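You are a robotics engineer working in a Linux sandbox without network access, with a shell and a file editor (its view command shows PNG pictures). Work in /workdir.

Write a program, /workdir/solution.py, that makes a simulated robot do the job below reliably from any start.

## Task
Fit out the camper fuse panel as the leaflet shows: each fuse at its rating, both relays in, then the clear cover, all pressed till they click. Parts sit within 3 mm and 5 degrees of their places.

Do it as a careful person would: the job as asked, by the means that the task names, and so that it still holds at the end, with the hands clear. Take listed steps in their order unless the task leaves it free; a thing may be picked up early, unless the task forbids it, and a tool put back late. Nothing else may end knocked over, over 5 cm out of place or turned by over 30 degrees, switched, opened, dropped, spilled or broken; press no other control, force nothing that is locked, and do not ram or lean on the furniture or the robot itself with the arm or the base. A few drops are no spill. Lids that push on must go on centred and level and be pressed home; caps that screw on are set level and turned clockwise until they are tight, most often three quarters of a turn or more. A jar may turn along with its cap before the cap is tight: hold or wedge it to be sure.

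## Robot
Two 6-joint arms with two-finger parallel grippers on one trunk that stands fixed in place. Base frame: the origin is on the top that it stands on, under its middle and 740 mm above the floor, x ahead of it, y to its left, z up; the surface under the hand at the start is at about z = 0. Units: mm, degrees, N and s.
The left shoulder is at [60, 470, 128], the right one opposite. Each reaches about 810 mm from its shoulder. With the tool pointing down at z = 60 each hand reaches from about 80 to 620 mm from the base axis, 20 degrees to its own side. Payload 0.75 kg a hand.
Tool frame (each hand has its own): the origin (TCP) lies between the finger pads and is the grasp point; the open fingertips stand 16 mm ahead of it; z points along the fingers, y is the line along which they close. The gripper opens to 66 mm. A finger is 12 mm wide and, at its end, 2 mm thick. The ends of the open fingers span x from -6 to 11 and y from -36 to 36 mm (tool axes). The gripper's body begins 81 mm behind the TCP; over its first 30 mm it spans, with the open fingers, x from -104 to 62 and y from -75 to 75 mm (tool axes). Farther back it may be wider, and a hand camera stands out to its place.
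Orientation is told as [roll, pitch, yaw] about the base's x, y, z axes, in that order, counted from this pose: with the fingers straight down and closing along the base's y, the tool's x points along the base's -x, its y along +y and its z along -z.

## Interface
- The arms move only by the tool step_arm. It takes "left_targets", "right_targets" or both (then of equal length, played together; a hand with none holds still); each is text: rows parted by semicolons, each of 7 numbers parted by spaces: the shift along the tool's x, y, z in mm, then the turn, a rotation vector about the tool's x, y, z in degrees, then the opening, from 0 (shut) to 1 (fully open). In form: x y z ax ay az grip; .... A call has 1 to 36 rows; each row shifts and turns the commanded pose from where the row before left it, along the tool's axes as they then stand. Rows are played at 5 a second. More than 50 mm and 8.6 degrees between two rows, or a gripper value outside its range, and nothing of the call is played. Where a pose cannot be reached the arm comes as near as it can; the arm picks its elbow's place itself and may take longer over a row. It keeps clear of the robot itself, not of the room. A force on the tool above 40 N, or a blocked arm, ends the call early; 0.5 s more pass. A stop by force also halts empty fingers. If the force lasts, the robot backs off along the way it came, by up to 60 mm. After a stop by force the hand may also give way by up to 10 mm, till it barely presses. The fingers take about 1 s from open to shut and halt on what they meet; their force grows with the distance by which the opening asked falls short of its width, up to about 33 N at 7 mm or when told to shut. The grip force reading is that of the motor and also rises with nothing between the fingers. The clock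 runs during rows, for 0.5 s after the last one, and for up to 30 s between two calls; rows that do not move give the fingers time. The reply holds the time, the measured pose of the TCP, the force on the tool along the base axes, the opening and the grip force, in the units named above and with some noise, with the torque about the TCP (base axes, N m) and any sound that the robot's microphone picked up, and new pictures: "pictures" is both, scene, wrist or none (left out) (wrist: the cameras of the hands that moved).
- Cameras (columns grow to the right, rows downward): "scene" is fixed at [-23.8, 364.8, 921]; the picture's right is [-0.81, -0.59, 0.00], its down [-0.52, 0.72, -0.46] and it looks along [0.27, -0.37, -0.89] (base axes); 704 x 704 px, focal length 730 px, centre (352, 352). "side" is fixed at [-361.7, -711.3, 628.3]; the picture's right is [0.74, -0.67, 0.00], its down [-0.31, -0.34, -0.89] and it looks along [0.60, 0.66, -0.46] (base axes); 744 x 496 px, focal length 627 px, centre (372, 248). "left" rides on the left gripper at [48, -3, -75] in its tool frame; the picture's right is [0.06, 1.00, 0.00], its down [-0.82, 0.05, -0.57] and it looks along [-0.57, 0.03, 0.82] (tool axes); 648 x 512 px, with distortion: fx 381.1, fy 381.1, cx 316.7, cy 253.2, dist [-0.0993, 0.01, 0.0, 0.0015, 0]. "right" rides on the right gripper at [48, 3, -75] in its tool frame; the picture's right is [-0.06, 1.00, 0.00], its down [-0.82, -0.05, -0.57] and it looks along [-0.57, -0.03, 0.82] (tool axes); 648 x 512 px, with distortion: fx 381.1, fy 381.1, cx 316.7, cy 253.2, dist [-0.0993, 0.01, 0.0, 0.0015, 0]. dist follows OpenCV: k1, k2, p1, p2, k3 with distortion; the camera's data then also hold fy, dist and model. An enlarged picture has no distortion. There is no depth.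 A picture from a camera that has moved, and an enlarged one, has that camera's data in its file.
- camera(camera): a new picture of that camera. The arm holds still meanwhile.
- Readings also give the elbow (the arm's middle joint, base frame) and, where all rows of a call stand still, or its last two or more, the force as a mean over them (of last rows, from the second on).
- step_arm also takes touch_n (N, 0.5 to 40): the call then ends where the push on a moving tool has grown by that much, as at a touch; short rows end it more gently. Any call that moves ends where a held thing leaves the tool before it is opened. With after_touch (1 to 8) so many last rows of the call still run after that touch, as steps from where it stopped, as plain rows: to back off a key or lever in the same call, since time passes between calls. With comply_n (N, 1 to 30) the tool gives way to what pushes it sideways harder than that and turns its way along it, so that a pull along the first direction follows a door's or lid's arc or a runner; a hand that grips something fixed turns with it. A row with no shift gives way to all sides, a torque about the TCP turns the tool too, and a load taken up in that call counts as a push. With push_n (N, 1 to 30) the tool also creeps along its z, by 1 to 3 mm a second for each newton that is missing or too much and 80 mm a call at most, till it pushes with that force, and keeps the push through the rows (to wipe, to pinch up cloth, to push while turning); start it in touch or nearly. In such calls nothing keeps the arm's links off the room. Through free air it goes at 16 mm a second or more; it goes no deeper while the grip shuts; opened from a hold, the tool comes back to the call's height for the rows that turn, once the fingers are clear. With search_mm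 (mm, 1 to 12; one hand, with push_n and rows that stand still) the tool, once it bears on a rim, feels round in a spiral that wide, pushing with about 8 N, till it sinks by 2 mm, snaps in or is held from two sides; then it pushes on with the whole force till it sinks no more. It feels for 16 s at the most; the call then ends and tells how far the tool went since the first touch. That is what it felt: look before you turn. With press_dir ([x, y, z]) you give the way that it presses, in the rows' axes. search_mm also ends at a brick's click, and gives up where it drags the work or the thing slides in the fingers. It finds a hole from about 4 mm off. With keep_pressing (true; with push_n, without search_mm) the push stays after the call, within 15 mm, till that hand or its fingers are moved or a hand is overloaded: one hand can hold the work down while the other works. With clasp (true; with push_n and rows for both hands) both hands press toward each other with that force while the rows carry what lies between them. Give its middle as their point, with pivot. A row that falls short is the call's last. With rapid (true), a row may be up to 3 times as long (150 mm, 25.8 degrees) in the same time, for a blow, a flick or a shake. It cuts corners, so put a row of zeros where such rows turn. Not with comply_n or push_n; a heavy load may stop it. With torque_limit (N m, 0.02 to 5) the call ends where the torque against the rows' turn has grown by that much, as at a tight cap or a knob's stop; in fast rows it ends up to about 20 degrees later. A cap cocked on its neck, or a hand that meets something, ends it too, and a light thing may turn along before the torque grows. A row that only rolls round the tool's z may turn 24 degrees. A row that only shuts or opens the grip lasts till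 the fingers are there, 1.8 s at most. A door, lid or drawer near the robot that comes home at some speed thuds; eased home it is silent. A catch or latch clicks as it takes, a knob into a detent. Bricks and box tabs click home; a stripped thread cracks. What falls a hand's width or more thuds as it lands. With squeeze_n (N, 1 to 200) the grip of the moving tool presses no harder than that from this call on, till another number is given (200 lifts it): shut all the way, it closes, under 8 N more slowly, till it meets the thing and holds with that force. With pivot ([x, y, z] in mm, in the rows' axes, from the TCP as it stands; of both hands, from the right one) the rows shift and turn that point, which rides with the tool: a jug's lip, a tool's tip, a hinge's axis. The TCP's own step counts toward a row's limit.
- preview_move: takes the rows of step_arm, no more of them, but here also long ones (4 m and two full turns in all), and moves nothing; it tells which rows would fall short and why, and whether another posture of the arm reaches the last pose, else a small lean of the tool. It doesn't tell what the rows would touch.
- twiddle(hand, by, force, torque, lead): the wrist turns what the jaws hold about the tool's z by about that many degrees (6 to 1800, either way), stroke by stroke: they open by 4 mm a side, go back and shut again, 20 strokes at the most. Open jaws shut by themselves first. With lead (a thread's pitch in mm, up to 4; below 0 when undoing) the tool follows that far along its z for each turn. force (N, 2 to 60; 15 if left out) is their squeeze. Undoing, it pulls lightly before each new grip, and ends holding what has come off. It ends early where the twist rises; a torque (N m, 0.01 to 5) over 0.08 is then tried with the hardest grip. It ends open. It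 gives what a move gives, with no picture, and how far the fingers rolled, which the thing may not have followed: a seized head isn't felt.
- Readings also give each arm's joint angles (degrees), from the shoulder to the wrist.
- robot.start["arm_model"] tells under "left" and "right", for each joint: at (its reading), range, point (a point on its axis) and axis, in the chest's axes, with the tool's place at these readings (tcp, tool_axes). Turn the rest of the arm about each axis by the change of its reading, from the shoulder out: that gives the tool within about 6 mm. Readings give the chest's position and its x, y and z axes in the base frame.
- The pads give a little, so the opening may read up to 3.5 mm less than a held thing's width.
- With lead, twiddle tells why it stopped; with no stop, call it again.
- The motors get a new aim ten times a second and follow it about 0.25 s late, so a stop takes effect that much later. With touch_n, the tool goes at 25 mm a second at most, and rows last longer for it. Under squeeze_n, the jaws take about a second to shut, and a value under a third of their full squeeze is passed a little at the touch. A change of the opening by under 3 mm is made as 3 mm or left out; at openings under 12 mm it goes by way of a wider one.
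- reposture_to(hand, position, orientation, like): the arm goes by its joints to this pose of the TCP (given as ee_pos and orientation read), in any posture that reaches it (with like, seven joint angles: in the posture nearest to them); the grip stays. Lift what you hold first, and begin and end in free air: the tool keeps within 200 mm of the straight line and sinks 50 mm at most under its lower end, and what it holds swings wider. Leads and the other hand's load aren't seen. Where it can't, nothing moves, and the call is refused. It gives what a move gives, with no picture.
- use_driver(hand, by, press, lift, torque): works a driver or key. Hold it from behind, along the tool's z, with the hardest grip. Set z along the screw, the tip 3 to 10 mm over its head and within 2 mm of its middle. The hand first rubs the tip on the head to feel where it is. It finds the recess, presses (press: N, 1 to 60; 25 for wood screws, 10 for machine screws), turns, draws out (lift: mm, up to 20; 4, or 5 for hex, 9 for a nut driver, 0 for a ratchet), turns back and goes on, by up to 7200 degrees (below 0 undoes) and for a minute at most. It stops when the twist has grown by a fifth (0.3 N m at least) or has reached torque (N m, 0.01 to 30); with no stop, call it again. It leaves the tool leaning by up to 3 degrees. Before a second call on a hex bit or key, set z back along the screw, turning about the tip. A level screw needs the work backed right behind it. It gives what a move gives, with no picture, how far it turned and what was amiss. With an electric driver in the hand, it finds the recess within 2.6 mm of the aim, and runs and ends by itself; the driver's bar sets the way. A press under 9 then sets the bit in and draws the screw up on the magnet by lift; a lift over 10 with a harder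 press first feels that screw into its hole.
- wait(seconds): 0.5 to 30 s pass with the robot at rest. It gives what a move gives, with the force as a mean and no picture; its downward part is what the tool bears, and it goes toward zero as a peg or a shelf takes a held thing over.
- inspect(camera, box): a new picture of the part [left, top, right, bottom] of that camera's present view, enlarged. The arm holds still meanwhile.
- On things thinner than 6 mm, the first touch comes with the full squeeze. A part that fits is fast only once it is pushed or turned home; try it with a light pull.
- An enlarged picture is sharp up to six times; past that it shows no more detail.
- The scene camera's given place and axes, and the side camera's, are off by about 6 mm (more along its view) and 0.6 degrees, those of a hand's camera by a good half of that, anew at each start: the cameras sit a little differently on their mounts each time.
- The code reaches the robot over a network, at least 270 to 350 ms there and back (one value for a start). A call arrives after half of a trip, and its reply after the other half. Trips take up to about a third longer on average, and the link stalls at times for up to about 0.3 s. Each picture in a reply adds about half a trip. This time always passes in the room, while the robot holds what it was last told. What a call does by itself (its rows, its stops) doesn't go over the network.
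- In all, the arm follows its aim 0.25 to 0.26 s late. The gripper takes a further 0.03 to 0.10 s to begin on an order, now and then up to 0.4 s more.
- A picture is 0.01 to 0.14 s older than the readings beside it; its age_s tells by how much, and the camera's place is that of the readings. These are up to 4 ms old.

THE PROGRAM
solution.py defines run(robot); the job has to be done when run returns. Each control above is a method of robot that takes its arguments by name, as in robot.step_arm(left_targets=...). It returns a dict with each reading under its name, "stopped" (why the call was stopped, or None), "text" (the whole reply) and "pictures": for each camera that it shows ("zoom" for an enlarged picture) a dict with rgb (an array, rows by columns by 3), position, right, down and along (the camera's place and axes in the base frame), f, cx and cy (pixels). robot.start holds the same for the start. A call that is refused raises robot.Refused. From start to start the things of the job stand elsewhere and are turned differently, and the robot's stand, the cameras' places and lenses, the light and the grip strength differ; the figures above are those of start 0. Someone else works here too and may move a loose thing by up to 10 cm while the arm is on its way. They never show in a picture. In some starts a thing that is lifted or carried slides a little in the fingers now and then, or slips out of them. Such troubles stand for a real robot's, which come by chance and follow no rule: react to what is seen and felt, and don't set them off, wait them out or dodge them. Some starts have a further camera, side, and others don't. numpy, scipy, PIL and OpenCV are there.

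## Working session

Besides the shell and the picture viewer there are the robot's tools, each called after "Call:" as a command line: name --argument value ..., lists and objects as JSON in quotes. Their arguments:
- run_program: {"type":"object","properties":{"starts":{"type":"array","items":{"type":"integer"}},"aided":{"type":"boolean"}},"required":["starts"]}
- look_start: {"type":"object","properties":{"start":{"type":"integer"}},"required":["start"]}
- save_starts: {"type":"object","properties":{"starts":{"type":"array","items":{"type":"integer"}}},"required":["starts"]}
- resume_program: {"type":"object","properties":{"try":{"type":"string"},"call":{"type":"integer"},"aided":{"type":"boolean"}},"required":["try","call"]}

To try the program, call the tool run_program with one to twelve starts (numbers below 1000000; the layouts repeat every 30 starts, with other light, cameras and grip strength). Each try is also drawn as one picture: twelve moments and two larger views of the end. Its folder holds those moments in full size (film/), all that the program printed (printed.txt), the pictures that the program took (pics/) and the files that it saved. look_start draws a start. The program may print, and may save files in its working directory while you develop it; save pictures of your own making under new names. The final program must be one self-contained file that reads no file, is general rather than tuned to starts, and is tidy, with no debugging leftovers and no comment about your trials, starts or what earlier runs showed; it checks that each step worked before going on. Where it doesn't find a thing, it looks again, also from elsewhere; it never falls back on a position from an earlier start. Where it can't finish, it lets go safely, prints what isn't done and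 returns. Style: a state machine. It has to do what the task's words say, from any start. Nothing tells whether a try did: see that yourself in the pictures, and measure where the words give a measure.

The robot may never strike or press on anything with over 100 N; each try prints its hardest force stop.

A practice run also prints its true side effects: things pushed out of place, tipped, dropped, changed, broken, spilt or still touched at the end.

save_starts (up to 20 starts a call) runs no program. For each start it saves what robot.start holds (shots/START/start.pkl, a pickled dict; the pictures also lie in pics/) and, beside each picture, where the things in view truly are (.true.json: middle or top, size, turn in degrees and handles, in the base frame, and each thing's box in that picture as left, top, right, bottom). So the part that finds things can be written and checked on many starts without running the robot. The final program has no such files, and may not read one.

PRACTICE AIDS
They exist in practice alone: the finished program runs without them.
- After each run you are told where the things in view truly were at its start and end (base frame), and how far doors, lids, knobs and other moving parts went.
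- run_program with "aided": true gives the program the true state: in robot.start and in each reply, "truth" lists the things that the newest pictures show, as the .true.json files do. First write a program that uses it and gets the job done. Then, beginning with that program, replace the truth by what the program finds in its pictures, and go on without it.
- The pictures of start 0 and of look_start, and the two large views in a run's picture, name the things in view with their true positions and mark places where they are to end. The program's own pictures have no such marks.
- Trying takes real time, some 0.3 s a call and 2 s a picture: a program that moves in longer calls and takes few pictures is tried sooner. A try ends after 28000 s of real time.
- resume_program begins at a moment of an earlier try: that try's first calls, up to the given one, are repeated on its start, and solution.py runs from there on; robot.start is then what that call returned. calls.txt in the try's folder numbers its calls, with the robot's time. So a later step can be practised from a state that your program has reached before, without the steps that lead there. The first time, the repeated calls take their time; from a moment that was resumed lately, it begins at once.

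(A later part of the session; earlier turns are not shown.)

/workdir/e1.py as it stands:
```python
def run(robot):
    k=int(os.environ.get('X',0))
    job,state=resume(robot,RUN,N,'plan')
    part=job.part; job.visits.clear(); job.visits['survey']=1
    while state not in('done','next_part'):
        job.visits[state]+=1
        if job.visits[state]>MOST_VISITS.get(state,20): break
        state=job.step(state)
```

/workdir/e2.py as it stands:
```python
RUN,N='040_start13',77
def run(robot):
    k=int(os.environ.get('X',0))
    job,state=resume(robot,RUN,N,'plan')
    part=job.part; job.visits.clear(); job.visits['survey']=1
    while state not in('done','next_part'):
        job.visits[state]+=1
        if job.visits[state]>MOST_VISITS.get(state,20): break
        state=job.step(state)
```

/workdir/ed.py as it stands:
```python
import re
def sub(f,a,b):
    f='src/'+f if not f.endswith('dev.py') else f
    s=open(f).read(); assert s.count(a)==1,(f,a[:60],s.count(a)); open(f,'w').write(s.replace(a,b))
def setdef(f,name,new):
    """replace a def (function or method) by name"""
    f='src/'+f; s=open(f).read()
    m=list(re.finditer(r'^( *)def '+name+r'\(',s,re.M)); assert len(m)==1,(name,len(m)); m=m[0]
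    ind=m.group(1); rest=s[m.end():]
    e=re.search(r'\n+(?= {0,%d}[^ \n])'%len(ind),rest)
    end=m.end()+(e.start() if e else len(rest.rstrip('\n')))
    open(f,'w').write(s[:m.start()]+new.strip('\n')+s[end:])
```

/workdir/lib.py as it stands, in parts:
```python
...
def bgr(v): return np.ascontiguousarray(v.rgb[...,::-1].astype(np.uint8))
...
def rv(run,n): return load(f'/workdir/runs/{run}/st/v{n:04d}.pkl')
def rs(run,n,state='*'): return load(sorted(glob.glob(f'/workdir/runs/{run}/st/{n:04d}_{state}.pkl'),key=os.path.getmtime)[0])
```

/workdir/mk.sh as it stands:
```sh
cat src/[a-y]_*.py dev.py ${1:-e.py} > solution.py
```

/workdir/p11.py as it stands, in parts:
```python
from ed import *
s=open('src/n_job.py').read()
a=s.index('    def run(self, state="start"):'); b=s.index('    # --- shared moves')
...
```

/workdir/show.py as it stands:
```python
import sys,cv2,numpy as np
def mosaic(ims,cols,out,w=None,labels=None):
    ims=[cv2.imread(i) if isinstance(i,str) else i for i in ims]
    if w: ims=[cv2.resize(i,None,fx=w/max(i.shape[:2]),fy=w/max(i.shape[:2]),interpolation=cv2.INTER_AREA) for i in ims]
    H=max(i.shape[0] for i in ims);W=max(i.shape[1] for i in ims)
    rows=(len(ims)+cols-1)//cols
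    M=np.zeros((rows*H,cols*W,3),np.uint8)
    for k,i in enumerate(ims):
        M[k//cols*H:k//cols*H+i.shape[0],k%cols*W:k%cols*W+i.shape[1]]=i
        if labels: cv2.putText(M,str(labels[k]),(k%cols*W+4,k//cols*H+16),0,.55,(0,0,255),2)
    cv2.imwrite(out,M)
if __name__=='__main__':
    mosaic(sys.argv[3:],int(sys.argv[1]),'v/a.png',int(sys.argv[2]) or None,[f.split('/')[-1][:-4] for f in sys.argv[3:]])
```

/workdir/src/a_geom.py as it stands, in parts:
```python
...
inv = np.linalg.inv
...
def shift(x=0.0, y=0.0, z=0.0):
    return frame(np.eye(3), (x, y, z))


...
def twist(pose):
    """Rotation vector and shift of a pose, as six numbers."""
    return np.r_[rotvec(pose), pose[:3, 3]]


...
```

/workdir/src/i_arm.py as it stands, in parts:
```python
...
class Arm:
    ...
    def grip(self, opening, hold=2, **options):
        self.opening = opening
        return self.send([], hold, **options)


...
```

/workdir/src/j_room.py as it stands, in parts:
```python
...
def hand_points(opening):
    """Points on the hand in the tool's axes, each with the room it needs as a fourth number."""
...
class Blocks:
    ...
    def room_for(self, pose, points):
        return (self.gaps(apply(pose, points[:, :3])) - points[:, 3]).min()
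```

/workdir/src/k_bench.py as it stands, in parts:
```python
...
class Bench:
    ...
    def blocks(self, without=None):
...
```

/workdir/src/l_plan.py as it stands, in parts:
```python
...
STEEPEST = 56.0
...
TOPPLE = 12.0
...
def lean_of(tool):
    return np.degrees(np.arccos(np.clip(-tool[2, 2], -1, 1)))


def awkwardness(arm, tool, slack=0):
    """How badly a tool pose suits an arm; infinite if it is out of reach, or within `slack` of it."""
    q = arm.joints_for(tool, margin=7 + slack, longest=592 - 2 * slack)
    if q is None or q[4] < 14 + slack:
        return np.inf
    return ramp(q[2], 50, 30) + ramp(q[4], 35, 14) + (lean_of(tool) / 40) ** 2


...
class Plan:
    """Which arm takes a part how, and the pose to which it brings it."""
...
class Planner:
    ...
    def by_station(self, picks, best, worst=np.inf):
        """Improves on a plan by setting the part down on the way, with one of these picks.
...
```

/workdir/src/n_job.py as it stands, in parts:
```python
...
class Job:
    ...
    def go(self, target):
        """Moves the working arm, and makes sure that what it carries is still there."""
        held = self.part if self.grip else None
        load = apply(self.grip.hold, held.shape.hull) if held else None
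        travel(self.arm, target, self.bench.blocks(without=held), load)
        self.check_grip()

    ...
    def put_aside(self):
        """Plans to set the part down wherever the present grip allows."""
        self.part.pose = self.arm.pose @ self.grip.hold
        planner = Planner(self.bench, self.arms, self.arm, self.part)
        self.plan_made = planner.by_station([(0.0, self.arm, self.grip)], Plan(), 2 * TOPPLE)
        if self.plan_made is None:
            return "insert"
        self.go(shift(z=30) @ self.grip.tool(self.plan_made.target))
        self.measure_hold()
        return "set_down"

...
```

```bash
cd /workdir && cat src/l_plan.py src/m_moves.py
```

```text
# ---------------------------------------------------------------------------
# Choosing an arm and a grip, and a place to set a part down if one grip can't do
# ---------------------------------------------------------------------------
STEEPEST = 56.0
STAND_OFF = 35.0
PROUD = 5.0
GOOD_ENOUGH = 4.0
TOPPLE = 12.0
TIPS = np.array([(x, 0, 16) for x in FINGER_SECTIONS[0][1:3]])
SLACK = 3.0  # allowed for a part that is set down a little off its place


class Grip:
    """`hold` is the part's pose in the tool's axes."""

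    def __init__(self, hold, width, cost=0.0, spare=14):
        self.hold, self.width, self.cost = hold, width, cost
        self.opening = int(width + spare)

    def tool(self, pose):
        return pose @ inv(self.hold)


@functools.lru_cache(maxsize=None)
def grips_for(shape, up):
    """The grips on a shape that rests with `up`, in its own axes, pointing up."""
    up = np.array(up) / norm(up)
    lowest = (shape.points @ up).min()
    angles = (0, 10, 20) if shape is COVER else (0, 10, 20, 28, 35, 45, 55, 70, 90, 135, 145, 180)
    found = []
    for axis, angle, flip in itertools.product((0, 1), {*angles, *(-a for a in angles)}, (1, -1)):
        closing = flip * np.eye(3)[axis]
        ahead = rot(angle * np.eye(3)[axis]) @ -UP
        width = shape.size[axis]
        if (width > FULL_OPENING - 10 or abs(closing @ up) > 0.5
                or -ahead @ up < np.cos(np.radians(STEEPEST))):
            continue
        turn = np.c_[np.cross(closing, ahead), closing, ahead]
        for along in (0, -30, 30) if shape is COVER else (0,):
            pad = np.array([0, along, shape.high[2] - {FUSE: 8, RELAY: 12, COVER: 13}[shape]])
            tool = frame(turn, pad) @ shift(*-PAD)
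            raised = max(0.0, lowest + 0.8 - (apply(tool, TIPS) @ up).min())
            cost = abs(along) / 40 + (3 if width < 15 else 0) + (0.3 if axis else 0)
            tool = shift(*(raised * up)) @ tool
            cost += 1.5 * blindness(shape, inv(tool))
            found.append(Grip(inv(tool), width, cost))
            if -ahead @ up > 0.99:
                found.append(Grip(inv(tool), width, cost + 1, spare=7))
            if -ahead @ up > 0.99 and shape is RELAY:
                found += [Grip(inv(tool @ shift(z=-15)), width, cost + 2 + 1 / spare, spare)
                          for spare in (7, 12)]
    return found


def lean_of(tool):
    return np.degrees(np.arccos(np.clip(-tool[2, 2], -1, 1)))


def awkwardness(arm, tool, slack=0):
    """How badly a tool pose suits an arm; infinite if it is out of reach, or within `slack` of it."""
    q = arm.joints_for(tool, margin=7 + slack, longest=592 - 2 * slack)
    if q is None or q[4] < 14 + slack:
        return np.inf
    return ramp(q[2], 50, 30) + ramp(q[4], 35, 14) + (lean_of(tool) / 40) ** 2


def strain(arm, tool, opening, blocks, slack):
    """The cost of working at a tool pose, with the ways to it from above and from behind."""
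    if lean_of(tool) > STEEPEST + 1:
        return np.inf
    cost = awkwardness(arm, tool, slack)
    if cost < np.inf:
        cost = max(cost, awkwardness(arm, shift(z=STAND_OFF) @ tool, slack),
                   awkwardness(arm, tool @ shift(z=-STAND_OFF), slack))
    if cost < np.inf:
        room = min(blocks.room_for(tool @ shift(z=-back), hand_points(opening)) for back in (0, 12))
        cost += 0 if room > 0 else 3 - 2 * room if room > 0.7 * slack - 2.5 else np.inf
    return cost


class Plan:
    """Which arm takes a part how, and the pose to which it brings it."""

    def __init__(self, cost=np.inf, arm=None, grip=None, target=None):
        self.cost, self.arm, self.grip, self.target = cost, arm, grip, target
        self.final = False


class Planner:
    def __init__(self, bench, arms, active, part):
        self.bench, self.arms, self.active, self.part = bench, arms, active, part
        self.shape = part.shape
        self.blocks = bench.blocks(without=part)
        self.goals = [shift(z=PROUD) @ bench.panel @ part.seat @ twin for twin in self.shape.twins]
        self.endings, self.standings = {}, {}

    def grips(self, pose):
        return grips_for(self.shape, tuple(pose[2, :3].round(1)))

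    def strain(self, arm, grip, pose, slack=0):
        tool = grip.tool(pose)
        misses = sum(other is arm and alike(tool, missed, 15, 15) for other, missed in self.part.misses)
        return strain(arm, tool, grip.opening, self.blocks, slack) + 0.8 * misses ** 2

    def ending(self, arm, grip):
        if (arm, grip) not in self.endings:
            self.endings[arm, grip] = min(((self.strain(arm, grip, goal), goal) for goal in self.goals),
                                          key=lambda item: item[0])
        return self.endings[arm, grip]

    def direct(self, pose, slack=0):
        """The best way from this pose into the panel with one grip."""
        best = Plan()
        for arm, grip in itertools.product(self.arms, self.grips(pose)):
            cost, goal = self.ending(arm, grip)
            cost += grip.cost + (0 if arm is self.active else 0.4)
            if cost < best.cost:
                cost += self.strain(arm, grip, pose, slack)
                if cost < best.cost:
                    best = Plan(cost, arm, grip, goal)
        best.final = True
        return best

    def stands(self):
        """Poses in which the part could stand upright, each with the cost of going on from it."""
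        return [(rest, self.direct(rest, SLACK).cost)
                for station in itertools.islice(self.stations(), 12)
                for rest in station if rest[2, 2] > 0.9]

    def standing(self, arm, grip):
        """The cost of standing the part up with this grip, and of going on from there."""
        if (arm, grip) not in self.standings:
            self.standings[arm, grip] = min(
                [self.strain(arm, grip, shift(z=2) @ rest, 1) + onward
                 for rest, onward in self.stands if onward < np.inf], default=np.inf)
        return self.standings[arm, grip]

    def prospect(self, pose):
        """The cost of going on from this pose: into the panel, or else by standing it up."""
        if any(alike(pose, other, 25, 20) for other in self.part.rests):
            return np.inf
        if self.shape is FUSE and pose[2, 2] > 0.9:
            return TOPPLE
        cost = self.direct(pose, SLACK).cost
        if cost == np.inf and self.shape is RELAY and abs(pose[2, 2]) < 0.5:
            cost = 3 + min([self.strain(arm, grip, pose, SLACK) + self.standing(arm, grip)
                            for arm in self.arms for grip in self.grips(pose)
                            if grip.hold[2, 2] < -0.5 and self.standing(arm, grip) < np.inf],
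                           default=np.inf)
        return cost

    def stations(self):
        """For each of some bare places, nearest first, the poses in which the part could rest."""
        shape, here = self.shape, self.shape.centre(self.part.pose)
        turns = [(0, 0, 0), (90, 0, 0), (-90, 0, 0), (0, 90, 0), (0, -90, 0)]
        rests = [frame(turn) for turn in turns[:{COVER: 1, FUSE: 3, RELAY: 5}[shape]]]
        ring = np.array([turn_z(yaw)[:, 0] * r for yaw in range(0, 360, 30) for r in (0, 32)])
        places = [np.array([x, y, 0.0]) for x in range(140, 480, 40) for y in range(-480, 340, 40)]
        for place in sorted(places, key=lambda place: norm(place - here)):
            if self.is_free(place + ring):
                poses = [shape.placed(flat(0, 0, yaw) @ rest, place)
                         for rest in rests for yaw in range(0, 360, 30)]
                yield [shift(z=-apply(pose, shape.all_points)[:, 2].min()) @ pose for pose in poses
                       if shape is not COVER or self.is_free(apply(pose, shape.hull) * [1, 1, 0])]

    def is_free(self, places):
        return self.bench.is_bare(places) and self.blocks.gaps(places + 15 * UP).min() > 12

    def by_station(self, picks, best, worst=np.inf):
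        """Improves on a plan by setting the part down on the way, with one of these picks.

        A rest from which there is no way on counts as `worst`.
        """
        for tried, station in enumerate(self.stations()):
            if not picks or tried > 40 or (tried > 6 and best.cost < picks[0][0] + GOOD_ENOUGH + 1):
                break
            for rest in station:
                usable = [pick for pick in picks if lean_of(pick[2].tool(rest)) < STEEPEST]
                onward = 1.5 + min(self.prospect(rest), worst) if usable else np.inf
                for cost, arm, grip in usable:
                    if cost + onward < best.cost:
                        fall = max(0.0, 0.5 - apply(grip.tool(rest), TIPS)[:, 2].min())
                        cost += onward + fall / 2 + self.strain(arm, grip, shift(z=2 + fall) @ rest)
                        if cost < best.cost:
                            best = Plan(cost, arm, grip, shift(z=fall) @ rest)
        return best if best.cost < np.inf else None

    def plan(self):
        pose = self.part.pose
        best = self.direct(pose)
        if best.cost < GOOD_ENOUGH:
            return best
        self.part.rests.append(pose)
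        picks = [(self.strain(arm, grip, pose) + grip.cost, arm, grip)
                 for arm in self.arms for grip in self.grips(pose)]
        picks.sort(key=lambda pick: pick[0])
        return self.by_station([pick for pick in picks if pick[0] < np.inf], best)

    def ways_out(self):
        """Level ways, the shortest first, along which the part could be drawn to where a grip fits."""
        shape, pose = self.shape, self.part.pose
        body = apply(pose, shape.hull)
        body[:, 2] = np.maximum(body[:, 2], shape.foot(pose) + 3)
        least = min(self.blocks.gaps(body).min(), 1.0) - 2.5

        def can_grip(way):
            drop = shape.foot(pose) - self.bench.support(shape.centre(pose) + way)
            end = shift(*(way - drop * UP)) @ pose
            return any(self.strain(arm, grip, end, SLACK) + grip.cost < 3
                       for arm in self.arms for grip in self.grips(end))

        for length, yaw in itertools.product(range(30, 206, 25), range(0, 360, 15)):
            way = turn_z(yaw)[:, 0] * length
            if (min(self.blocks.gaps(body + way * share).min() for share in np.linspace(0, 1, 12)) > least
                    and can_grip(0.6 * way) and can_grip(way)):
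                yield way

# ---------------------------------------------------------------------------
# Getting about
# ---------------------------------------------------------------------------
RELUCTANCE = [0.1, 2.0, 0.1, 0.5, 0.1, 0.1]  # to use a joint for fine moves
# Ways round obstacles: how far the hand rises, and how far it draws back to its shoulder.
DETOURS = [(0, 0), (30, 0), (65, 0), (65, 60), (120, 0), (120, 90), (190, 60), (150, 180), (230, 180)]


def joint_path(arm, stops, pace):
    """Joint readings, one for each row, that ease from each stop to the next."""
    path = []
    for a, b in zip(stops, stops[1:]):
        way = twist(inv(arm.linkage.pose(a)) @ arm.linkage.pose(b))
        rows = max(abs(b - a).max() / 4.5, norm(way[:3]) / 4.5, norm(way[3:]) / 24) / pace
        count = int(rows + 1.5 * min(rows, 1)) + 1
        path += [a + (b - a) * (1 - np.cos(np.pi * i / count)) / 2 for i in range(1, count + 1)]
    return path


def path_room(arm, path, blocks, points):
    """The least room to spare along a path; less is asked for near its ends."""
    poses = [arm.true_pose(q) for q in path]
    room = []
    for q, pose in zip(path, poses):
        elbow, wrist = arm.linkage.chain(q)[1][2:4]
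        forearm = np.linspace(elbow, wrist, 6)
        room.append(min(blocks.room_for(pose, points), blocks.gaps(forearm).min() - 35))
    places = np.array([pose[:3, 3] for pose in poses])
    wanted = np.min([np.full(len(path), 15.0)] + [
        room[end] - 1 + 0.25 * norm(places - places[end], axis=1) for end in (0, -1)], axis=0)
    return (room - wanted).min()


def travel(arm, target, blocks, load=None):
    """Takes the hand, and the points of its load, to a pose by a way that is clear."""
    points = hand_points(int(max(arm.width, arm.opening)))
    if load is not None:
        points = np.vstack([points, np.c_[load, np.zeros(len(load))]])
    first, last = arm.q, arm.joints_for(target, strict=False)
    best = (-np.inf, None)
    for rise, back in DETOURS:
        stops = [first]
        for pose in (arm.pose, target) if rise else ():
            inward = (arm.linkage.shoulder - pose[:3, 3]) * [1, 1, 0]
            via = shift(*(inward / norm(inward) * min(back, norm(inward) - 200) + rise * UP)) @ pose
            stops.append(arm.joints_for(via, strict=False, longest=592))
        if any(q[4] < 5 for q in stops[1:]):
            continue
        path = joint_path(arm, stops + [last], 1.0 if load is None else 0.75)
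        room = path_room(arm, [first] + path, blocks, points)
        if room > best[0]:
            best = (room, path)
        if room >= 0:
            break
    if arm.follow(best[1], hold=2)["stopped"] or arm.settle(target, 12) > 20:
        raise Halted


def aimed(arm, point, distance, yaw, tilt):
    """The tool pose from which the hand's camera sees a point clear of the fingers."""
    tool = tool_pose((0, 0, 0), yaw, tilt)
    camera = tool @ arm.camera
    ray = camera[:3, :3] @ (0, -0.36, 1)
    return shift(*(point - camera[:3, 3] - ray / norm(ray) * distance)) @ tool


def touching(point, yaws, tilts):
    """Tool poses that have the lowest point of the shut fingers here."""
    poses = [tool_pose(point, yaw, tilt) for yaw in yaws for tilt in tilts]
    return [pose @ shift(*-fingertip(pose)) for pose in poses]


def nearest_pose(arms, active, poses_for, blocks, opening, room):
    """Of some tool poses, the arm and pose that are easiest to get to; None if there are none."""
    best = (np.inf, None)
    for arm in arms:
        for tool in poses_for(arm):
            cost = awkwardness(arm, tool)
            if cost < best[0]:
                cost += abs(arm.joints_for(tool) - arm.q).max() / 150 if arm is active else 1.5
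                if cost < best[0] and blocks.room_for(tool, hand_points(opening)) > room:
                    best = (cost, (arm, tool))
    return best[1]


class Descent:
    """Brings a point of the tool straight down onto its place.

    The joints stick and slip, so the command is only ever shifted by what is still missing.
    """

    def __init__(self, arm, target, point):
        self.arm, self.target, self.point = arm, target, point

    @property
    def offset(self):
        return apply(self.arm.pose, self.point) - apply(self.target, self.point)

    @property
    def height(self):
        return self.offset[2]

    def nudge(self, way, turn):
        """Shifts the command so as to move the point this way and turn the tool by this much."""
        arm = self.arm
        tool, places, axes = arm.linkage.chain(arm.q)
        levers = np.cross(axes, apply(tool, self.point) - places)
        motion = np.vstack([np.radians(levers.T), 0.5 * axes.T, np.diag(RELUCTANCE)])
        turns = np.linalg.lstsq(motion, np.r_[way, 0.5 * turn, np.zeros(6)], rcond=None)[0]
        if arm.send([arm.linkage.pose(arm.angles(arm.command) + turns)], 1)["stopped"]:
            raise Halted

    def touch(self, lowest=0.6):
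        """Lowers the point till it is at this height over its place, or something stops it."""
        arm = self.arm
        for height in (22, 12) if self.height < 22 else (12,):
            if arm.move(shift(z=height) @ self.target, 5)["stopped"]:
                raise Halted
        unloaded, unspent = arm.force[2], 0.0
        for _ in range(16):
            before = self.offset
            if before[2] < lowest or unspent > 7 or (unspent > 2 and arm.force[2] > max(unloaded, 2) + 8):
                break
            step = 2.5 if before[2] > 6 else 1.5
            self.nudge(np.r_[-0.7 * before[:2], -step], 0.3 * rotvec(self.target @ inv(arm.pose)))
            sunk = before[2] - self.height
            unspent = max(0.0, unspent + step - 2 * sunk)
```

```bash
cd /workdir && cat lib.py | head -80; sed -n 1,200p dev.py | grep -n "def \|class " ; cat src/i_arm.py | sed -n 95,265p
```

```text
import glob,pickle,json,os,sys,time
for _f in sorted(glob.glob('/workdir/src/[a-y]_*.py')): exec(compile(open(_f).read(),_f,'exec'))
from show import mosaic
np.set_printoptions(suppress=True,precision=2,linewidth=170)
def start(i): return pickle.load(open(f'/workdir/shots/{i}/start.pkl','rb'))
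def truth(i):
    T={}
    for f in glob.glob(f'/workdir/shots/{i}/pics/*.true.json'):
        for t in json.load(open(f))['things']: T[(t['name'],tuple(t['centre']))]=t
    return list(T.values())
def loadpic(f):
    p={k:(np.array(v) if isinstance(v,list) else v) for k,v in json.load(open(f[:-4]+'.json')).items()}; p['rgb']=cv2.imread(f)[...,::-1].copy(); return p
def bgr(v): return np.ascontiguousarray(v.rgb[...,::-1].astype(np.uint8))
def drawpts(im,uv,c=(0,0,255),r=1):
    for p in np.reshape(uv,(-1,2)):
        if abs(p).max()<5000: cv2.circle(im,tuple(int(x) for x in np.rint(p*16)),r*16,c,-1,cv2.LINE_AA,4)
PAN={0:(350,-50),1:(400,-100),2:(350,-50),3:(350,-100),4:(350,-100),5:(350,-150),6:(350,-100),7:(400,-100),8:(400,-150),9:(400,-100),10:(350,0),11:(400,-50),12:(400,-50),13:(400,-50),14:(400,-50),15:(350,-50),16:(400,-50),17:(400,0),18:(400,-100),19:(350,-50),20:(400,0),21:(400,-50),22:(400,-50),23:(400,-150),24:(400,-100),25:(400,-50),26:(400,0),27:(400,0),28:(400,-100),29:(400,-50)}
def views(run):
    out=[]
    for d in pickle.load(open(f'/workdir/runs/{run}/views.pkl','rb')):
        v=View.__new__(View); v.__dict__.update(d); v.rgb=v.rgb.astype(np.float32); v.grey=v.rgb.mean(2); out.append(v)
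    return out
def state(run): return pickle.load(open(f'/workdir/runs/{run}/state.pkl','rb'))
R15=['015_start2','015_start9','015_start22','015_start57','015_start48']
def cviews(run):
    V=views(run); S=state(run)
    for h in('left','right','scene'):
        vs=[v for v in V if v.side==h]
        if vs and not hasattr(vs[0],'bench'):
            w=bench_colour([v for v in vs if v.tag in('high','cal','scene')])
            for v in vs: v.bench=w
    for v in V:
        if v.side!='scene':
            a=Arm.__new__(Arm); a.__dict__.update(S[0][v.side]); a.linkage=Linkage.__new__(Linkage); a.linkage.__dict__.update(S[0][v.side]['linkage']); a.bench_colour=v.bench; a.place_view(v)
    return V
PAL=dict(wood=(90,90,60),brown=(20,60,110),clear=(200,160,120),grey=(220,220,220),red=(0,0,255),orange=(0,140,255),yellow=(0,255,255),green=(0,255,0),blue=(255,0,0),purple=(255,0,200))
def classes(v):
    im=np.zeros(v.rgb.shape,np.uint8)
    for c,p in PAL.items(): im[likeness(v,c)>.5]=p
    return im
def drawshape(v,shape,P,im=None,k=1):
    im=bgr(v) if im is None else im
    drawpts(im,v.pixels(P,shape.edges(v,P,1.5,shape is RELAY)[0]),(0,0,255),1)
    for p in shape.pins: cv2.polylines(im,[cv2.convexHull(v.pixels(P,corners(*p)).astype(np.int32))],True,(255,0,0))
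    if shape.mark is not None: cv2.polylines(im,[v.pixels(P,shape.mark).astype(np.int32)],True,(0,255,0))
    return im

class FakeRobot:
    def __init__(s,i): s.start=start(i)
def truebench(i):
    r=FakeRobot(i); A=[Arm(r,h) for h in('left','right')]; B=Bench(A); T=truth(i); B.panel=flat(*PAN[i],0)
    g=lambda n:[t for t in T if n in t['name']]
    t=g('leaflet')[0]; B.leaflet=flat(*t['centre'][:2],t['yaw']+90)@shift(-96.5)
    B.holders=[(sh,flat(*t['centre'][:2],t['yaw']+90)) for n,sh in(('fuse holder',FUSE_HOLDER),('relay holder',RELAY_HOLDER)) for t in g(n)]
    rel=g('cube')
    for p in B.parts+[B.spare]:
        p.rough=False
        if p.shape is FUSE: t=g(p.colour)[0]; p.pose=flat(*t['centre'][:2],t['yaw']+90,20)
        elif p.shape is COVER: t=g('cover')[0]; p.pose=flat(*t['centre'][:2],t['yaw']+90)
        else:
            t=rel.pop(0); p.pose=shift(*t['centre'])@flat(0,0,t['yaw']+90)@(frame((-90,0,0)) if t['tilt'] else np.eye(4))@shift(z=-7)
    B.wood=np.ones((len(MAP_X),len(MAP_Y)))
    return A,B

# ---- dev pickles offline
_src=open('/workdir/dev.py').read(); exec(compile(_src,'dev.py','exec'))
def rv(run,n): return load(f'/workdir/runs/{run}/st/v{n:04d}.pkl')
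def rs(run,n,state='*'): return load(sorted(glob.glob(f'/workdir/runs/{run}/st/{n:04d}_{state}.pkl'),key=os.path.getmtime)[0])
10:class Spy:
11:    def __init__(s,r,n=0): s.r,s.n,s.start,s.Refused,s.t,s.truth=r,n,r.start,r.Refused,0,{}
12:    def __getattr__(s,k):
14:        def g(**kw):
24:class Pk(pickle.Pickler):
25:    def persistent_id(s,o):
28:    def reducer_override(s,o):
33:def _mkview(): return View.__new__(View)
34:def _setview(v,d):
37:def save(o,f):
39:def load(f,robot=None):
40:    class U(pickle.Unpickler):
41:        def persistent_load(s,k): return robot if k=='robot' else SHAPES[k]
43:def light(a):
46:def watch(name,fmt):
48:    def g(*a,**k):
51:def install(robot):
55:    def _pr(*a,**k):
60:    def mystep(s,state):
68:            class J: 
70:            def boom(): raise e
85:    def mylook(s,*a,**k):
93:    def mytp(v,g,reach,sigma):
99:    def mytouch(s,*a):
101:    def mypush(s,f,*a):
106:    def mysettle(s,t,*a):
112:    def mygrip(s,o,*a,**k):
119:def _myfit(*a,**k):
121:def _mymatch(*a,**k):
124:def resume(robot,run,n,state=None):
131:def run(robot):
    def look(self, point=None, radius=0.0):
        """A picture of the hand's camera: all of it, or enlarged round a point in the room."""
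        if point is None:
            picture = self.robot.camera(camera=self.side)["pictures"][self.side]
        else:
            point, size = apply(inv(self.pose @ self.camera), point), self.optics.size
            half = np.clip(radius * self.optics.focal[0] / max(point[2], 30), 50, size.min() / 2)
            middle = np.clip(self.optics.project(point), half, size - half)
            box = [int(edge) for edge in (*(middle - half), *(middle + half))]
            picture = self.robot.inspect(camera=self.side, box=box)["pictures"]["zoom"]
        view = View(picture)
        view.width = self.width
        return self.place_view(view)

    def find_fingers(self, views):
        """Learns how the camera sits on its mount from the open fingers' outline."""
        image = np.max([np.log(view.grey + 20) for view in views], axis=0)
        points, directions, middles = [], [], []
        for side in (-1, 1):
            edges = (FINGER_EDGES + [0, views[0].width / 2, 0]) * [1, side, 1]
            for (a, b), count in zip(edges, (6, 10, 10)):
                points += list(a + np.outer(np.linspace(0.15, 0.85, count), b - a))
                directions += [(b - a) / norm(b - a)] * count
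                middles += [edges.mean((0, 1))] * count
        points, directions, middles = map(np.array, (points, directions, middles))
        view = copy.copy(views[0])
        view.pose, view.hidden = np.eye(4), np.zeros_like(view.hidden)
        pose = np.eye(4)
        for reach in (40, 25, 12, 6, 4):
            pixels, normals, values, shown = cross_profiles(view, image, inv(self.lens) @ pose,
                                                            points, directions, reach, middles)
            offsets, good = best_steps(values[:, 2:] - values[:, :-2], shown, 0.25)
            view.pose = self.lens
            pose, error, _ = solve_pose(view, pose, points[good],
                                        (pixels + offsets[:, None] * normals)[good], normals[good],
                                        np.eye(4), MOUNT_SIGMA, reach * 0.15)
            view.pose = np.eye(4)
        if (abs(error) < 0.7).sum() > 0.7 * len(points):
            self.mount = twist(inv(pose))
            self.mount_prior = (self.mount.copy(), FINGER_MOUNT_SIGMA)

    # --- moving ------------------------------------------------------------
    def send(self, poses, hold=0, **options):
        """Plays a path of commanded poses, then `hold` still rows."""
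        grip = float(np.clip(self.opening / FULL_OPENING, 0, 1))
        steps = []
        for pose in poses:
            step = twist(inv(self.command) @ pose)
            parts = int(max(norm(step[:3]) / 8.0, norm(step[3:]) / 45.0)) + 1
            path = [self.command @ untwist(step * i / parts) for i in range(parts + 1)]
            steps += [twist(inv(a) @ b) for a, b in zip(path, path[1:])]
            self.command = pose
        steps += [np.zeros(6)] * hold
        for first in range(0, len(steps), 36):
            rows = ";".join(" ".join(f"{value:.3f}" for value in (*step[3:], *step[:3], grip))
                            for step in steps[first:first + 36])
            self.reply = self.robot.step_arm(**{self.side + "_targets": rows}, **options)
            sounds = " ".join(line for line in self.reply["text"].splitlines() if "heard:" in line)
            self.clicks += sounds.count("snap") + sounds.count("click") - sounds.count("pop")
            if self.reply["stopped"]:
                self.command = read_pose(self.reply, self.side)
                break
        return self.reply

    def follow(self, path, hold=1, learn=True):
        """Goes through joint readings, leading each joint by what it has been seen to lag."""
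        begin = self.q
        lead = self.angles(self.command) - begin
        poses, turning_point, heading = [], begin.copy(), np.zeros(6)
        for q in path:
            moved = abs(q - turning_point) > 0.04
            heading[moved] = np.sign(q - turning_point)[moved]
            turning_point[moved] = q[moved]
            wanted = np.where(heading > 0, self.lag[1], np.where(heading < 0, self.lag[-1], lead))
            poses.append(self.linkage.pose(q + wanted))
        if not self.send(poses, hold)["stopped"] and learn:
            lag = self.angles(self.command) - self.q
            for sense in (1, -1):
                slid = (heading == sense) & (abs(self.q - begin) > 0.15)
                stuck = (heading == sense) & ~slid & (sense * (lag - self.lag[sense]) > 0)
                change = np.where(slid, 0.6, 1.0 * stuck) * (lag - self.lag[sense])
                self.lag[sense] += np.clip(change, -0.7, 0.7)
                # The waist bears no weight: what it lags beyond its friction is only a swing.
                self.lag[sense][0] = sense * np.clip(sense * self.lag[sense][0], 0.06, 0.22)
        return self.reply

    def line(self, target, step=12.0):
        """Joint readings along the straight way to a true pose."""
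        here = self.pose
        way = twist(inv(here) @ target)
        count = int(max(norm(way[3:]) / step, norm(way[:3]) / 5.0)) + 1
        return [self.joints_for(between(here, target, i / count), strict=False)
                for i in range(1, count + 1)]

    def move(self, target, step=12.0, learn=True):
        return self.follow(self.line(target, step), learn=learn)

    def settle(self, target, within=0.8):
        """Makes up for what a move fell short by; gives the distance that is left."""
        for _ in range(3):
            if norm((self.pose - target)[:3, 3]) < within or self.move(target, 3)["stopped"]:
                break
        return norm((self.pose - target)[:3, 3])

    def push(self, force, point=PAD, aside=(0, 0, 0)):
        """Leads the joints so that they push straight down at a point of the tool.

        Waist, shoulder and elbow go by the force read; the wrist goes by its stiffness alone.
        """
        q, wanted = self.q, force * UP - aside
        tool, places, axes = self.linkage.chain(q)
        lead = self.angles(self.command) - q
        excess = np.cross(axes, places[-1] - places) @ ((self.force - wanted) * PUSH_GAIN) / 1000
        load = np.cross(axes, apply(tool, point) - places) @ wanted / 1000
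        lead[:3] += excess[:3] / STIFFNESS[:3]
        lead[3:] = ((self.lag[1] + self.lag[-1]) / 2 - load / STIFFNESS)[3:]
        return self.send([self.linkage.pose(q + lead)], 2)

    def seek(self, reach, force):
        """Feels round in a spiral for a socket under the tool, and pushes into it."""
        down = [float(value) for value in self.command[:3, :3].T @ -UP]
        if not self.send([], 3, push_n=force, search_mm=reach, press_dir=down)["stopped"]:
            # The search has shifted the robot's aim by an unknown way; a touch stop draws it in.
            aim = self.command
            self.send([shift(z=0.7 * i) @ aim for i in range(1, 9)], touch_n=0.5)
            self.command = frame(aim[:3, :3], self.reply[self.side + "_ee_pos"])
            self.adrift = True

    def anchor(self):
        """Sets the robot's aim to the one kept here, if they may differ. For free air only."""
        if self.adrift:
            self.adrift = False
            angles = Rotation.from_matrix(self.command[:3, :3] @ TOOL_DOWN).as_euler("xyz", degrees=True)
            self.reply = self.robot.reposture_to(
                hand=self.side, position=self.command[:3, 3].tolist(), orientation=angles.tolist(),
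                like=list(self.reply[self.side + "_joint angles"]))

    def grip(self, opening, hold=2, **options):
        self.opening = opening
        return self.send([], hold, **options)


def calibrate(arms, panel):
    """Fits the arms' joint offsets and camera mounts, and the panel's pose, to all sightings."""
    arms = [arm for arm in arms if arm.sightings]

    def misfit(x):
        pose = flat(*x[:3])
        terms = []
        for arm, own in zip(arms, x[3:].reshape(-1, 3, 6)):
            offsets, mount, stand = own
            camera, base = untwist(mount) @ arm.lens, inv(pose) @ untwist(stand)
            terms += [offsets / OFFSET_SIGMA, (mount - arm.mount_prior[0]) / arm.mount_prior[1],
                      stand / STAND_SIGMA]
            terms += [weight @ twist(inv(base @ arm.linkage.pose(q + offsets) @ camera @ seen))
                      for q, seen, weight in arm.sightings]
        return np.concatenate(terms)

    first = np.concatenate([[panel[0, 3], panel[1, 3], yaw_of(panel)]]
                           + [np.r_[arm.offsets, arm.mount, arm.stand] for arm in arms])
    x = least_squares(misfit, first, loss="soft_l1", f_scale=2.0, max_nfev=15, ftol=1e-4).x
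    for arm, own in zip(arms, x[3:].reshape(-1, 3, 6)):
        arm.offsets, arm.mount, arm.stand = own.copy()
    return flat(*x[:3])


def sighting(view, pose, firmness):
    """What one picture tells of the panel: joint readings, pose in the camera, weight."""
    spread = 4 * inv(firmness) + np.diag([0.06, 0.1, 0.05, 0.25, 0.25, 0.25]) ** 2
    return view.q, inv(view.pose) @ pose, np.linalg.cholesky(inv(spread)).T
```

```bash
cd /workdir && cat > t73.py <<'E'
from lib import *
R='044_start13'
print(sorted(os.listdir(f'runs/{R}/st'))[:12])
for n in (238,262,287,341,367):
    d=rs(R,n,'put_aside'); job=d if not isinstance(d,tuple) else d[0]
    if isinstance(job,dict):
        j=Job.__new__(Job); j.__dict__.update(job); job=j
    tool=job.grip.tool(shift(z=4)@job.plan_made.target)
    bl=job.bench.blocks(without=job.part)
    print(n,lean_of(tool),awkwardness(job.arm,tool,-3),[bl.room_for(tool@shift(z=-b),hand_points(job.grip.opening)) for b in(0,12)],twist(inv(job.grip.hold)@job.plan_made.grip.hold))
ims=[]
for n in (97,99,120,136,159,175):
    ims.append(bgr(rv(R,n)))
mosaic(ims,3,'v/a.png',420,[str(n) for n in (97,99,120,136,159,175)])
E
python t73.py; sed -n 1,400p runs/040_start13/log.txt | grep -n "^\[7[0-9]\]\|find_part v7" | cut -c1-200
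```

```text
['0077_drag.pkl', '0077_plan.pkl', '0095_locate.pkl', '0097_locate.pkl', '0099_survey.pkl', '0118_locate.pkl', '0118_read.pkl', '0120_drag.pkl', '0120_plan.pkl', '0134_locate.pkl', '0136_locate.pkl', '0138_survey.pkl']
238 57.670463331628525 2.0786764630529437 [np.float64(3.5919517976306814), np.float64(10.454683476754628)] [ 2.67  0.17 -0.25  0.45 -1.49  1.27]
262 57.47750470775772 2.0647897171439444 [np.float64(3.016699177293635), np.float64(9.806893356513708)] [ 2.48  0.05  0.    0.4  -1.19  0.32]
287 59.2556612154448 2.194520866299731 [np.float64(-0.9571245326059366), np.float64(5.379308044842368)] [ 4.26 -0.19  1.28  0.21 -1.36  0.06]
341 95.06912035670888 5.648836028373999 [np.float64(-37.42829562530957), np.float64(-38.48858521980773)] [40.07  0.15 -1.16  0.15  0.22 -1.86]
367 57.256988287648106 2.0489766923574204 [np.float64(3.140790115315612), np.float64(10.193049152249898)] [ 2.26  0.14  0.4   0.07 -1.98  0.61]
24:[75] t=171 read 30 A fuse right
26:[75] t=171 locate 30 A fuse right
27:     find_part v77 q=0.63 [338.79  41.43   4.45] up [-0. -1.  0.] moved [ 11.29   8.93 -25.55]
28:[77] t=181 plan 30 A fuse right
29:[77] t=181 finish 30 A fuse right
31:[77] t=181 next_part 30 A fuse right
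32:[77] t=181 locate 50 A fuse right
33:     find_part v79 q=0.84 [283.36  41.7   30.7 ] up [ 0. -0.  1.] moved [ 0.86 -0.8   0.7 ]
34:[79] t=184 plan 50 A fuse right
36:[79] t=184 pick 50 A fuse right
```

View /workdir/v/a.png

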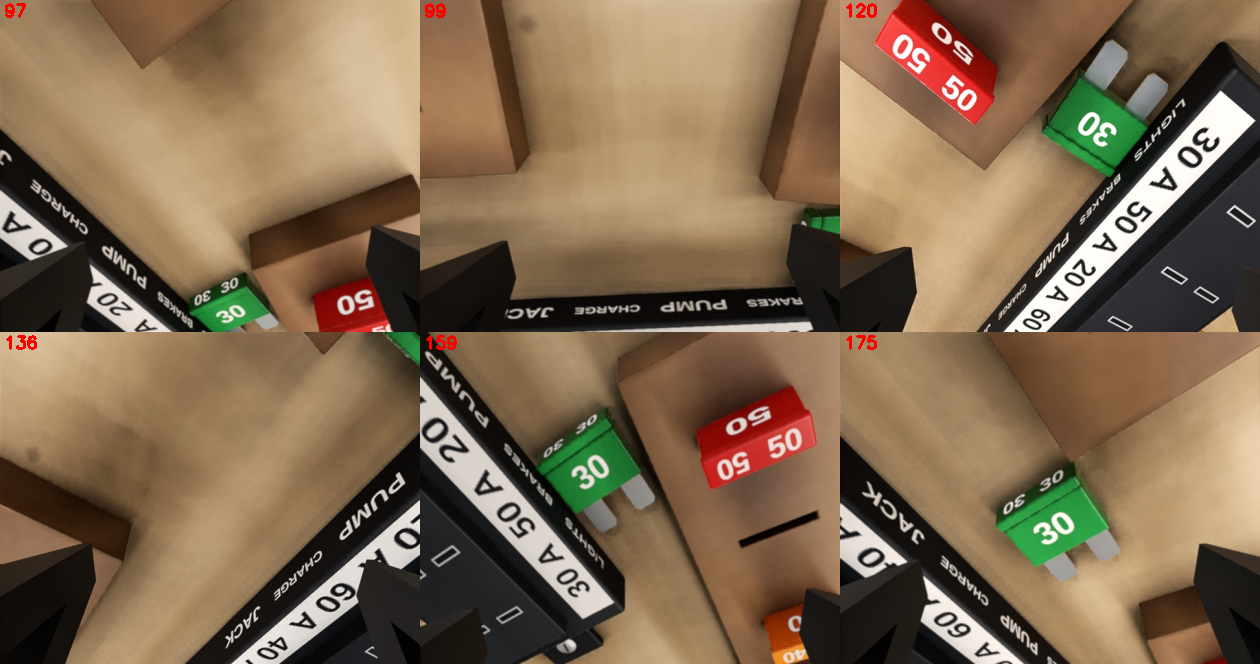

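```bash
cd /workdir && cat > /tmp/ed1.py <<'E'
from ed import *
sub('l_plan.py',"    if lean_of(tool) > STEEPEST + 1:\n        return np.inf\n    cost = awk","    if lean_of(tool) > STEEPEST + 1 - 2 * min(slack, 0):\n        return np.inf\n    cost = awk")
sub('n_job.py','''        self.part.pose = self.arm.pose @ self.grip.hold
        planner = Planner(self.bench, self.arms, self.arm, self.part)
        self.plan_made = planner.by_station([(0.0, self.arm, self.grip)], Plan(), 2 * TOPPLE)
        if self.plan_made is None:
            return "insert"
        self.go(shift(z=30) @ self.grip.tool(self.plan_made.target))
''','''        part, failed = self.part, self.plan_made
        part.pose = self.arm.pose @ self.grip.hold
        planner = Planner(self.bench, self.arms, self.arm, part)
        plan = planner.by_station([(0.0, self.arm, self.grip)], Plan(), 2 * TOPPLE)
        if plan is None:
            return "insert"
        part.misses.append((self.arm, failed.grip.tool(failed.target)))
        self.plan_made = plan
        self.go(shift(z=30) @ self.grip.tool(plan.target))
''')
E
PYTHONPATH=. python /tmp/ed1.py; grep -n "misses" src/*.py; cat src/k_bench.py
```

```text
src/f_parts.py:32:        self.misses = []
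src/l_plan.py:103:        misses = sum(other is arm and alike(tool, missed, 15, 15) for other, missed in self.part.misses)
src/l_plan.py:104:        return strain(arm, tool, grip.opening, self.blocks, slack) + 0.8 * misses ** 2
src/n_job.py:271:        part.misses.append((arm, grip.tool(part.pose)))
src/n_job.py:294:                    part.misses.pop()
src/n_job.py:321:        part.misses.append((self.arm, failed.grip.tool(failed.target)))

# ---------------------------------------------------------------------------
# What is known of the bench
# ---------------------------------------------------------------------------
class Bench:
    def __init__(self, arms):
        self.panel = self.leaflet = self.wood = None
        self.holders = []
        self.parts = parts_in_order()
        self.spare = Part("spare fuse", "purple", FUSE, None)
        self.robot_blocks = [(np.eye(4), (-48, -48, 0), (48, 48, 75)),
                             (np.eye(4), (-25, -25, 0), (25, 25, 1000))]
        self.robot_blocks += [(shift(*arm.linkage.shoulder[:2]), (-110, -105, 0), (105, 105, 25))
                              for arm in arms]

    def blocks(self, without=None):
        found = [(np.eye(4), (-2000, -2000, -200), (2000, 2000, 0))] + self.robot_blocks
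        if self.panel is not None:
            found += [(self.panel, low, high) for low, high in PANEL_BOXES]
        if self.leaflet is not None:
            found += [(self.leaflet @ LEAFLET_SLOPE, (-4, -218, 0), (10, 218, 302)),
                      (self.leaflet, (110, -218, 0), (200, 218, 215))]
        found += [(pose, shape.low, shape.high) for shape, pose in self.holders]
        for part in self.parts + [self.spare]:
            if part is without or part.pose is None:
                continue
            shape = part.shape
            if part.rough and shape is not COVER:
                half = 11 if shape is FUSE else 20
                found.append((flat(*part.pose[:2, 3], 0), (-half, -half, 0), (half, half, 44)))
            else:
                found.append((part.pose, shape.all_points.min(axis=0), shape.high))
        return Blocks(found)

    def support(self, point):
        """The height of the bench, a holder or the panel under a point."""
        tops = [(self.panel, low, high) for low, high in PANEL_BOXES[:2]]
        tops += [(pose, shape.low, shape.high) for shape, pose in self.holders]
        heights = [0.0]
        for pose, low, high in tops:
            local = apply(inv(pose), point)[:2]
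            if (local > low[:2]).all() and (local < high[:2]).all():
                heights.append(high[2])
        return max(heights)

    def is_bare(self, points):
        """Whether bare wood was seen under all these points."""
        return map_values(self.wood, points).min() > 0

    def seat_for(self, part, pose, panel=None):
        """Of a part's seated poses, the one that is turned most like this pose."""
        seat = (self.panel if panel is None else panel) @ part.seat
        return max((seat @ twin for twin in part.shape.twins),
                   key=lambda other: np.trace((inv(other) @ pose)[:3, :3]))

    def in_socket(self, part, pose):
        error = twist(inv(self.seat_for(part, pose)) @ pose)
        highest = error[5] + (part.shape is COVER) * COVER.high[1] * abs(np.radians(error[0]))
        return (norm(error[:3]) < 12 and norm(error[3:5]) < (9 if part.shape is COVER else 5.5)
                and -4 < error[5] and highest < part.shape.travel - 3)

    def hide_fitted(self, view):
        for part in self.parts:
            if part.fitted:
                view.hide(part.pose, part.shape.points, 4)
        return view

    def hide_pale(self, view):
        """Marks the things that could be taken for the cover."""
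        view.hide(self.panel, LABEL, 4)
        if self.leaflet is not None:
            view.hide(self.leaflet, LEAFLET_POINTS, 8)
        return self.hide_fitted(view)

    def find_leaflet(self, views):
        score, pose = spot_area(bench_map(views, "white", 0), np.array([0, -212]),
                                np.array([30, 212]), range(-42, 43, 3))
        if score > 0.25:
            self.leaflet = pose

    def read(self, views):
        """Finds where the loose things are in pictures that together show the bench."""
        for view in views:
            for pose, low, high in self.robot_blocks[:1] + self.robot_blocks[2:]:
                view.hide(pose, corners(low, high), 3)
            view.hide(self.panel, LABEL, 4)
            self.hide_fitted(view)
        self.find_leaflet(views)
        for view in views:
            self.hide_pale(view)
        self.wood = blur(bench_map(views, "wood", 0), 2)
        self.find_holders(views)
        self.find_loose_parts(views)

    def outline(self):
        """For each cell of the map, whether it lies within the bench's top."""
        wood = cv2.morphologyEx((self.wood > 0.3).astype(np.uint8), cv2.MORPH_OPEN, disc(8))
        return stencil(wood.shape[::-1], [np.argwhere(wood)[:, ::-1]] if wood.any() else []) > 0

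    def find_holders(self, views):
        """Fits both holders to the brown areas, in the order that suits them best."""
        brown = cv2.morphologyEx(bench_map(views, "brown", 18), cv2.MORPH_CLOSE, disc(4))
        cells = np.stack(np.meshgrid(MAP_X, MAP_Y, [10.0], indexing="ij"), -1).reshape(-1, 3)
        best = -np.inf
        for shapes in itertools.permutations((FUSE_HOLDER, RELAY_HOLDER)):
            rest, holders, total = brown.copy(), [], 0.0
            for shape in shapes:
                score, pose = spot_area(rest, shape.low[:2], shape.high[:2], range(0, 180, 3))
                if score > 0.3:
                    holders.append((shape, pose))
                    total += score * shape.size[1]
                    rest[Blocks([(pose, shape.low, shape.high)]).gaps(cells).reshape(rest.shape) < 5] = -1
            if total > best:
                best, self.holders = total, holders

    def filled_slots(self, views):
        """The places on the fuse holder at which something stands, whatever its colour."""
        brown = blur(bench_map(views, "brown", 30), 2)
        slots = [apply(pose, (0, y, 30)) for shape, pose in self.holders if shape is FUSE_HOLDER
                 for y in range(-100, 101, 40)]
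        return [slot for slot in slots if map_values(brown, slot[None])[0] < 0.4]

    def find_loose_parts(self, views):
        cover = self.parts[-1]
        if not cover.fitted:
            clear = np.where(self.outline(), bench_map(views, "clear", 20), np.float32(-0.5))
            score, pose = spot_area(clear, COVER.low[:2], COVER.high[:2], range(0, 180, 3))
            cover.pose, cover.rough = pose if score > 0.25 else None, True
        fuses, relays = ([part for part in self.parts + [self.spare]
                          if part.shape is shape and not part.fitted] for shape in (FUSE, RELAY))
        patches = {fuse: spot_patches(views, fuse.colour, 8, 30) for fuse in fuses}
        claimed = [place for found in patches.values() for place in self.ranked(found)[:1]]
        glaring = [(0.06, slot) for slot in self.filled_slots(views)
                   if all(norm(slot - place) > 20 for place in claimed)]
        for fuse in fuses:
            assign_places([fuse], self.ranked(patches[fuse] + glaring))
        views = [view.without(cover.pose, COVER.points) for view in views]
        assign_places(relays, self.ranked(spot_patches(views, "grey", 12, 18)))

    def ranked(self, patches):
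        """The patches' places: a loose part is likely on a holder, not on the panel or far from it."""
        def odds(patch):
            score, place = patch
            score *= {0: 1, HOLDER_Z: 2}.get(self.support(place), 0.3)
            return score / (1 + (norm(place[:2] - self.panel[:2, 3]) / 330) ** 6)
        return [place for _, place in sorted(patches, key=odds, reverse=True)]


def assign_places(parts, places):
    """Gives like parts the likeliest places, and keeps the next few in reserve."""
    for part, place in zip(parts, places + [None] * len(parts)):
        part.pose = None if place is None else part.shape.placed(np.eye(4), place)
        part.rough, part.other_places = True, places[len(parts):][:3]
```

```bash
cd /workdir && sed -n 120,140p dev.py; tail -3 runs/044_start13/calls.txt | cut -c1-150; grep -n "^22[5-7]\b" runs/044_start13/calls.txt | cut -c1-150; head -3 runs/044_start13/calls.txt | cut -c1-150;  (echo "RUN,N='044_start13',226"; cat e1.py) > e2.py; sh mk.sh e2.py
```

```text
    r=_fp(*a,**k); LASTQ[0]=r[1]; return r
def _mymatch(*a,**k):
    r=_mt(*a,**k); LASTQ[1]=r[1]; return r
Finder.fit,Finder.match=_myfit,_mymatch
def resume(robot,run,n,state=None):
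    f=sorted(glob.glob(f'/workdir/runs/{run}/st/{n:04d}_{state or "*"}.pkl'),key=os.path.getmtime)[0]
    spy=Spy(robot,n); install(spy); job,state=load(f,spy)
    for a in job.arms: a.__dict__.setdefault('clicks',0); a.__dict__.setdefault('adrift',False)
    for p in job.bench.parts: p.__dict__.setdefault('rests',[]); p.__dict__.setdefault('misses',[])
    job.__dict__.setdefault('clicks_before',0); job.__dict__.setdefault('failed_lines',[])
    return job,state
def run(robot):
    spy=Spy(robot); install(spy); Job(spy).run()
569 1065.6 s step_arm
570 1068.9 s step_arm
571 1069.2 s inspect
225:225 495.7 s step_arm
226:226 496.0 s inspect
227:227 505.1 s step_arm
1 1.4 s step_arm
2 6.2 s step_arm
3 7.6 s step_arm
```

Call:
resume_program --try "044_start13" --call 226 --aided true

```text
start 13: the program ran to its end; ended at 592 s after 42 calls; force stops 0; side effects: none; picture: runs/045_start13/film.png
truly, at the start (base frame, mm): blue blade fuse middle [317.0, 240.0, 24.0], turned -98.0 degrees; yellow blade fuse middle [312.0, 200.0, 24.0], turned -98.0 degrees; orange blade fuse middle [301.0, 121.0, 24.0], turned -98.0 degrees; green blade fuse middle [296.0, 81.0, 24.0], turned -98.0 degrees; red blade fuse middle [291.0, 41.0, 24.0], turned -98.0 degrees; cube relay middle [141.0, -96.0, 14.0], turned -89.0 degrees; cube relay middle [256.0, -237.0, 14.0], turned -28.0 degrees; clear fuse cover middle [492.0, -367.0, 20.0], turned -19.0 degrees; purple blade fuse middle [307.0, 160.0, 24.0], turned -98.0 degrees; fuse holder middle [304.0, 140.0, 10.0], turned -98.0 degrees; relay holder middle [275.0, -125.0, 10.0], turned -90.0 degrees; leaflet middle [602.0, 63.0, 133.0], turned -99.0 degrees
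truly, at the end (base frame, mm): blue blade fuse middle [317.0, 240.0, 24.0], turned -98.0 degrees; yellow blade fuse middle [312.0, 200.0, 24.0], turned -98.0 degrees; orange blade fuse middle [301.0, 121.0, 24.0], turned -98.0 degrees; green blade fuse middle [400.0, 53.0, 34.0], turned 90.0 degrees; red blade fuse middle [290.0, 41.0, 24.0], turned -98.0 degrees; cube relay middle [141.0, -96.0, 14.0], turned -89.0 degrees; cube relay middle [256.0, -237.0, 14.0], turned -28.0 degrees; clear fuse cover middle [492.0, -367.0, 20.0], turned -19.0 degrees; fuse holder middle [304.0, 140.0, 10.0], turned -98.0 degrees; purple blade fuse middle [306.0, 160.0, 24.0], turned -98.0 degrees; leaflet middle [602.0, 63.0, 133.0], turned -99.0 degrees; relay holder middle [275.0, -125.0, 10.0], turned -90.0 degrees; safety goggles middle [670.0, -550.0, 37.0], turned -76.0 degrees
```

```bash
cd /workdir && (echo "RUN,N='040_start18',396"; cat e1.py) > e2.py; sh mk.sh e2.py; ls runs/040_start18/st | grep 0396; ls runs/040_start19/st | grep 0286; ls runs/040_start20/st | grep "0076\|0522"
```

```text
0396_plan.pkl
0396_survey.pkl
v0396.pkl
0286_plan.pkl
0286_survey.pkl
v0286.pkl
0076_finish.pkl
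0076_locate.pkl
0076_next_part.pkl
0076_plan.pkl
0522_plan.pkl
0522_survey.pkl
v0076.pkl
v0522.pkl
```

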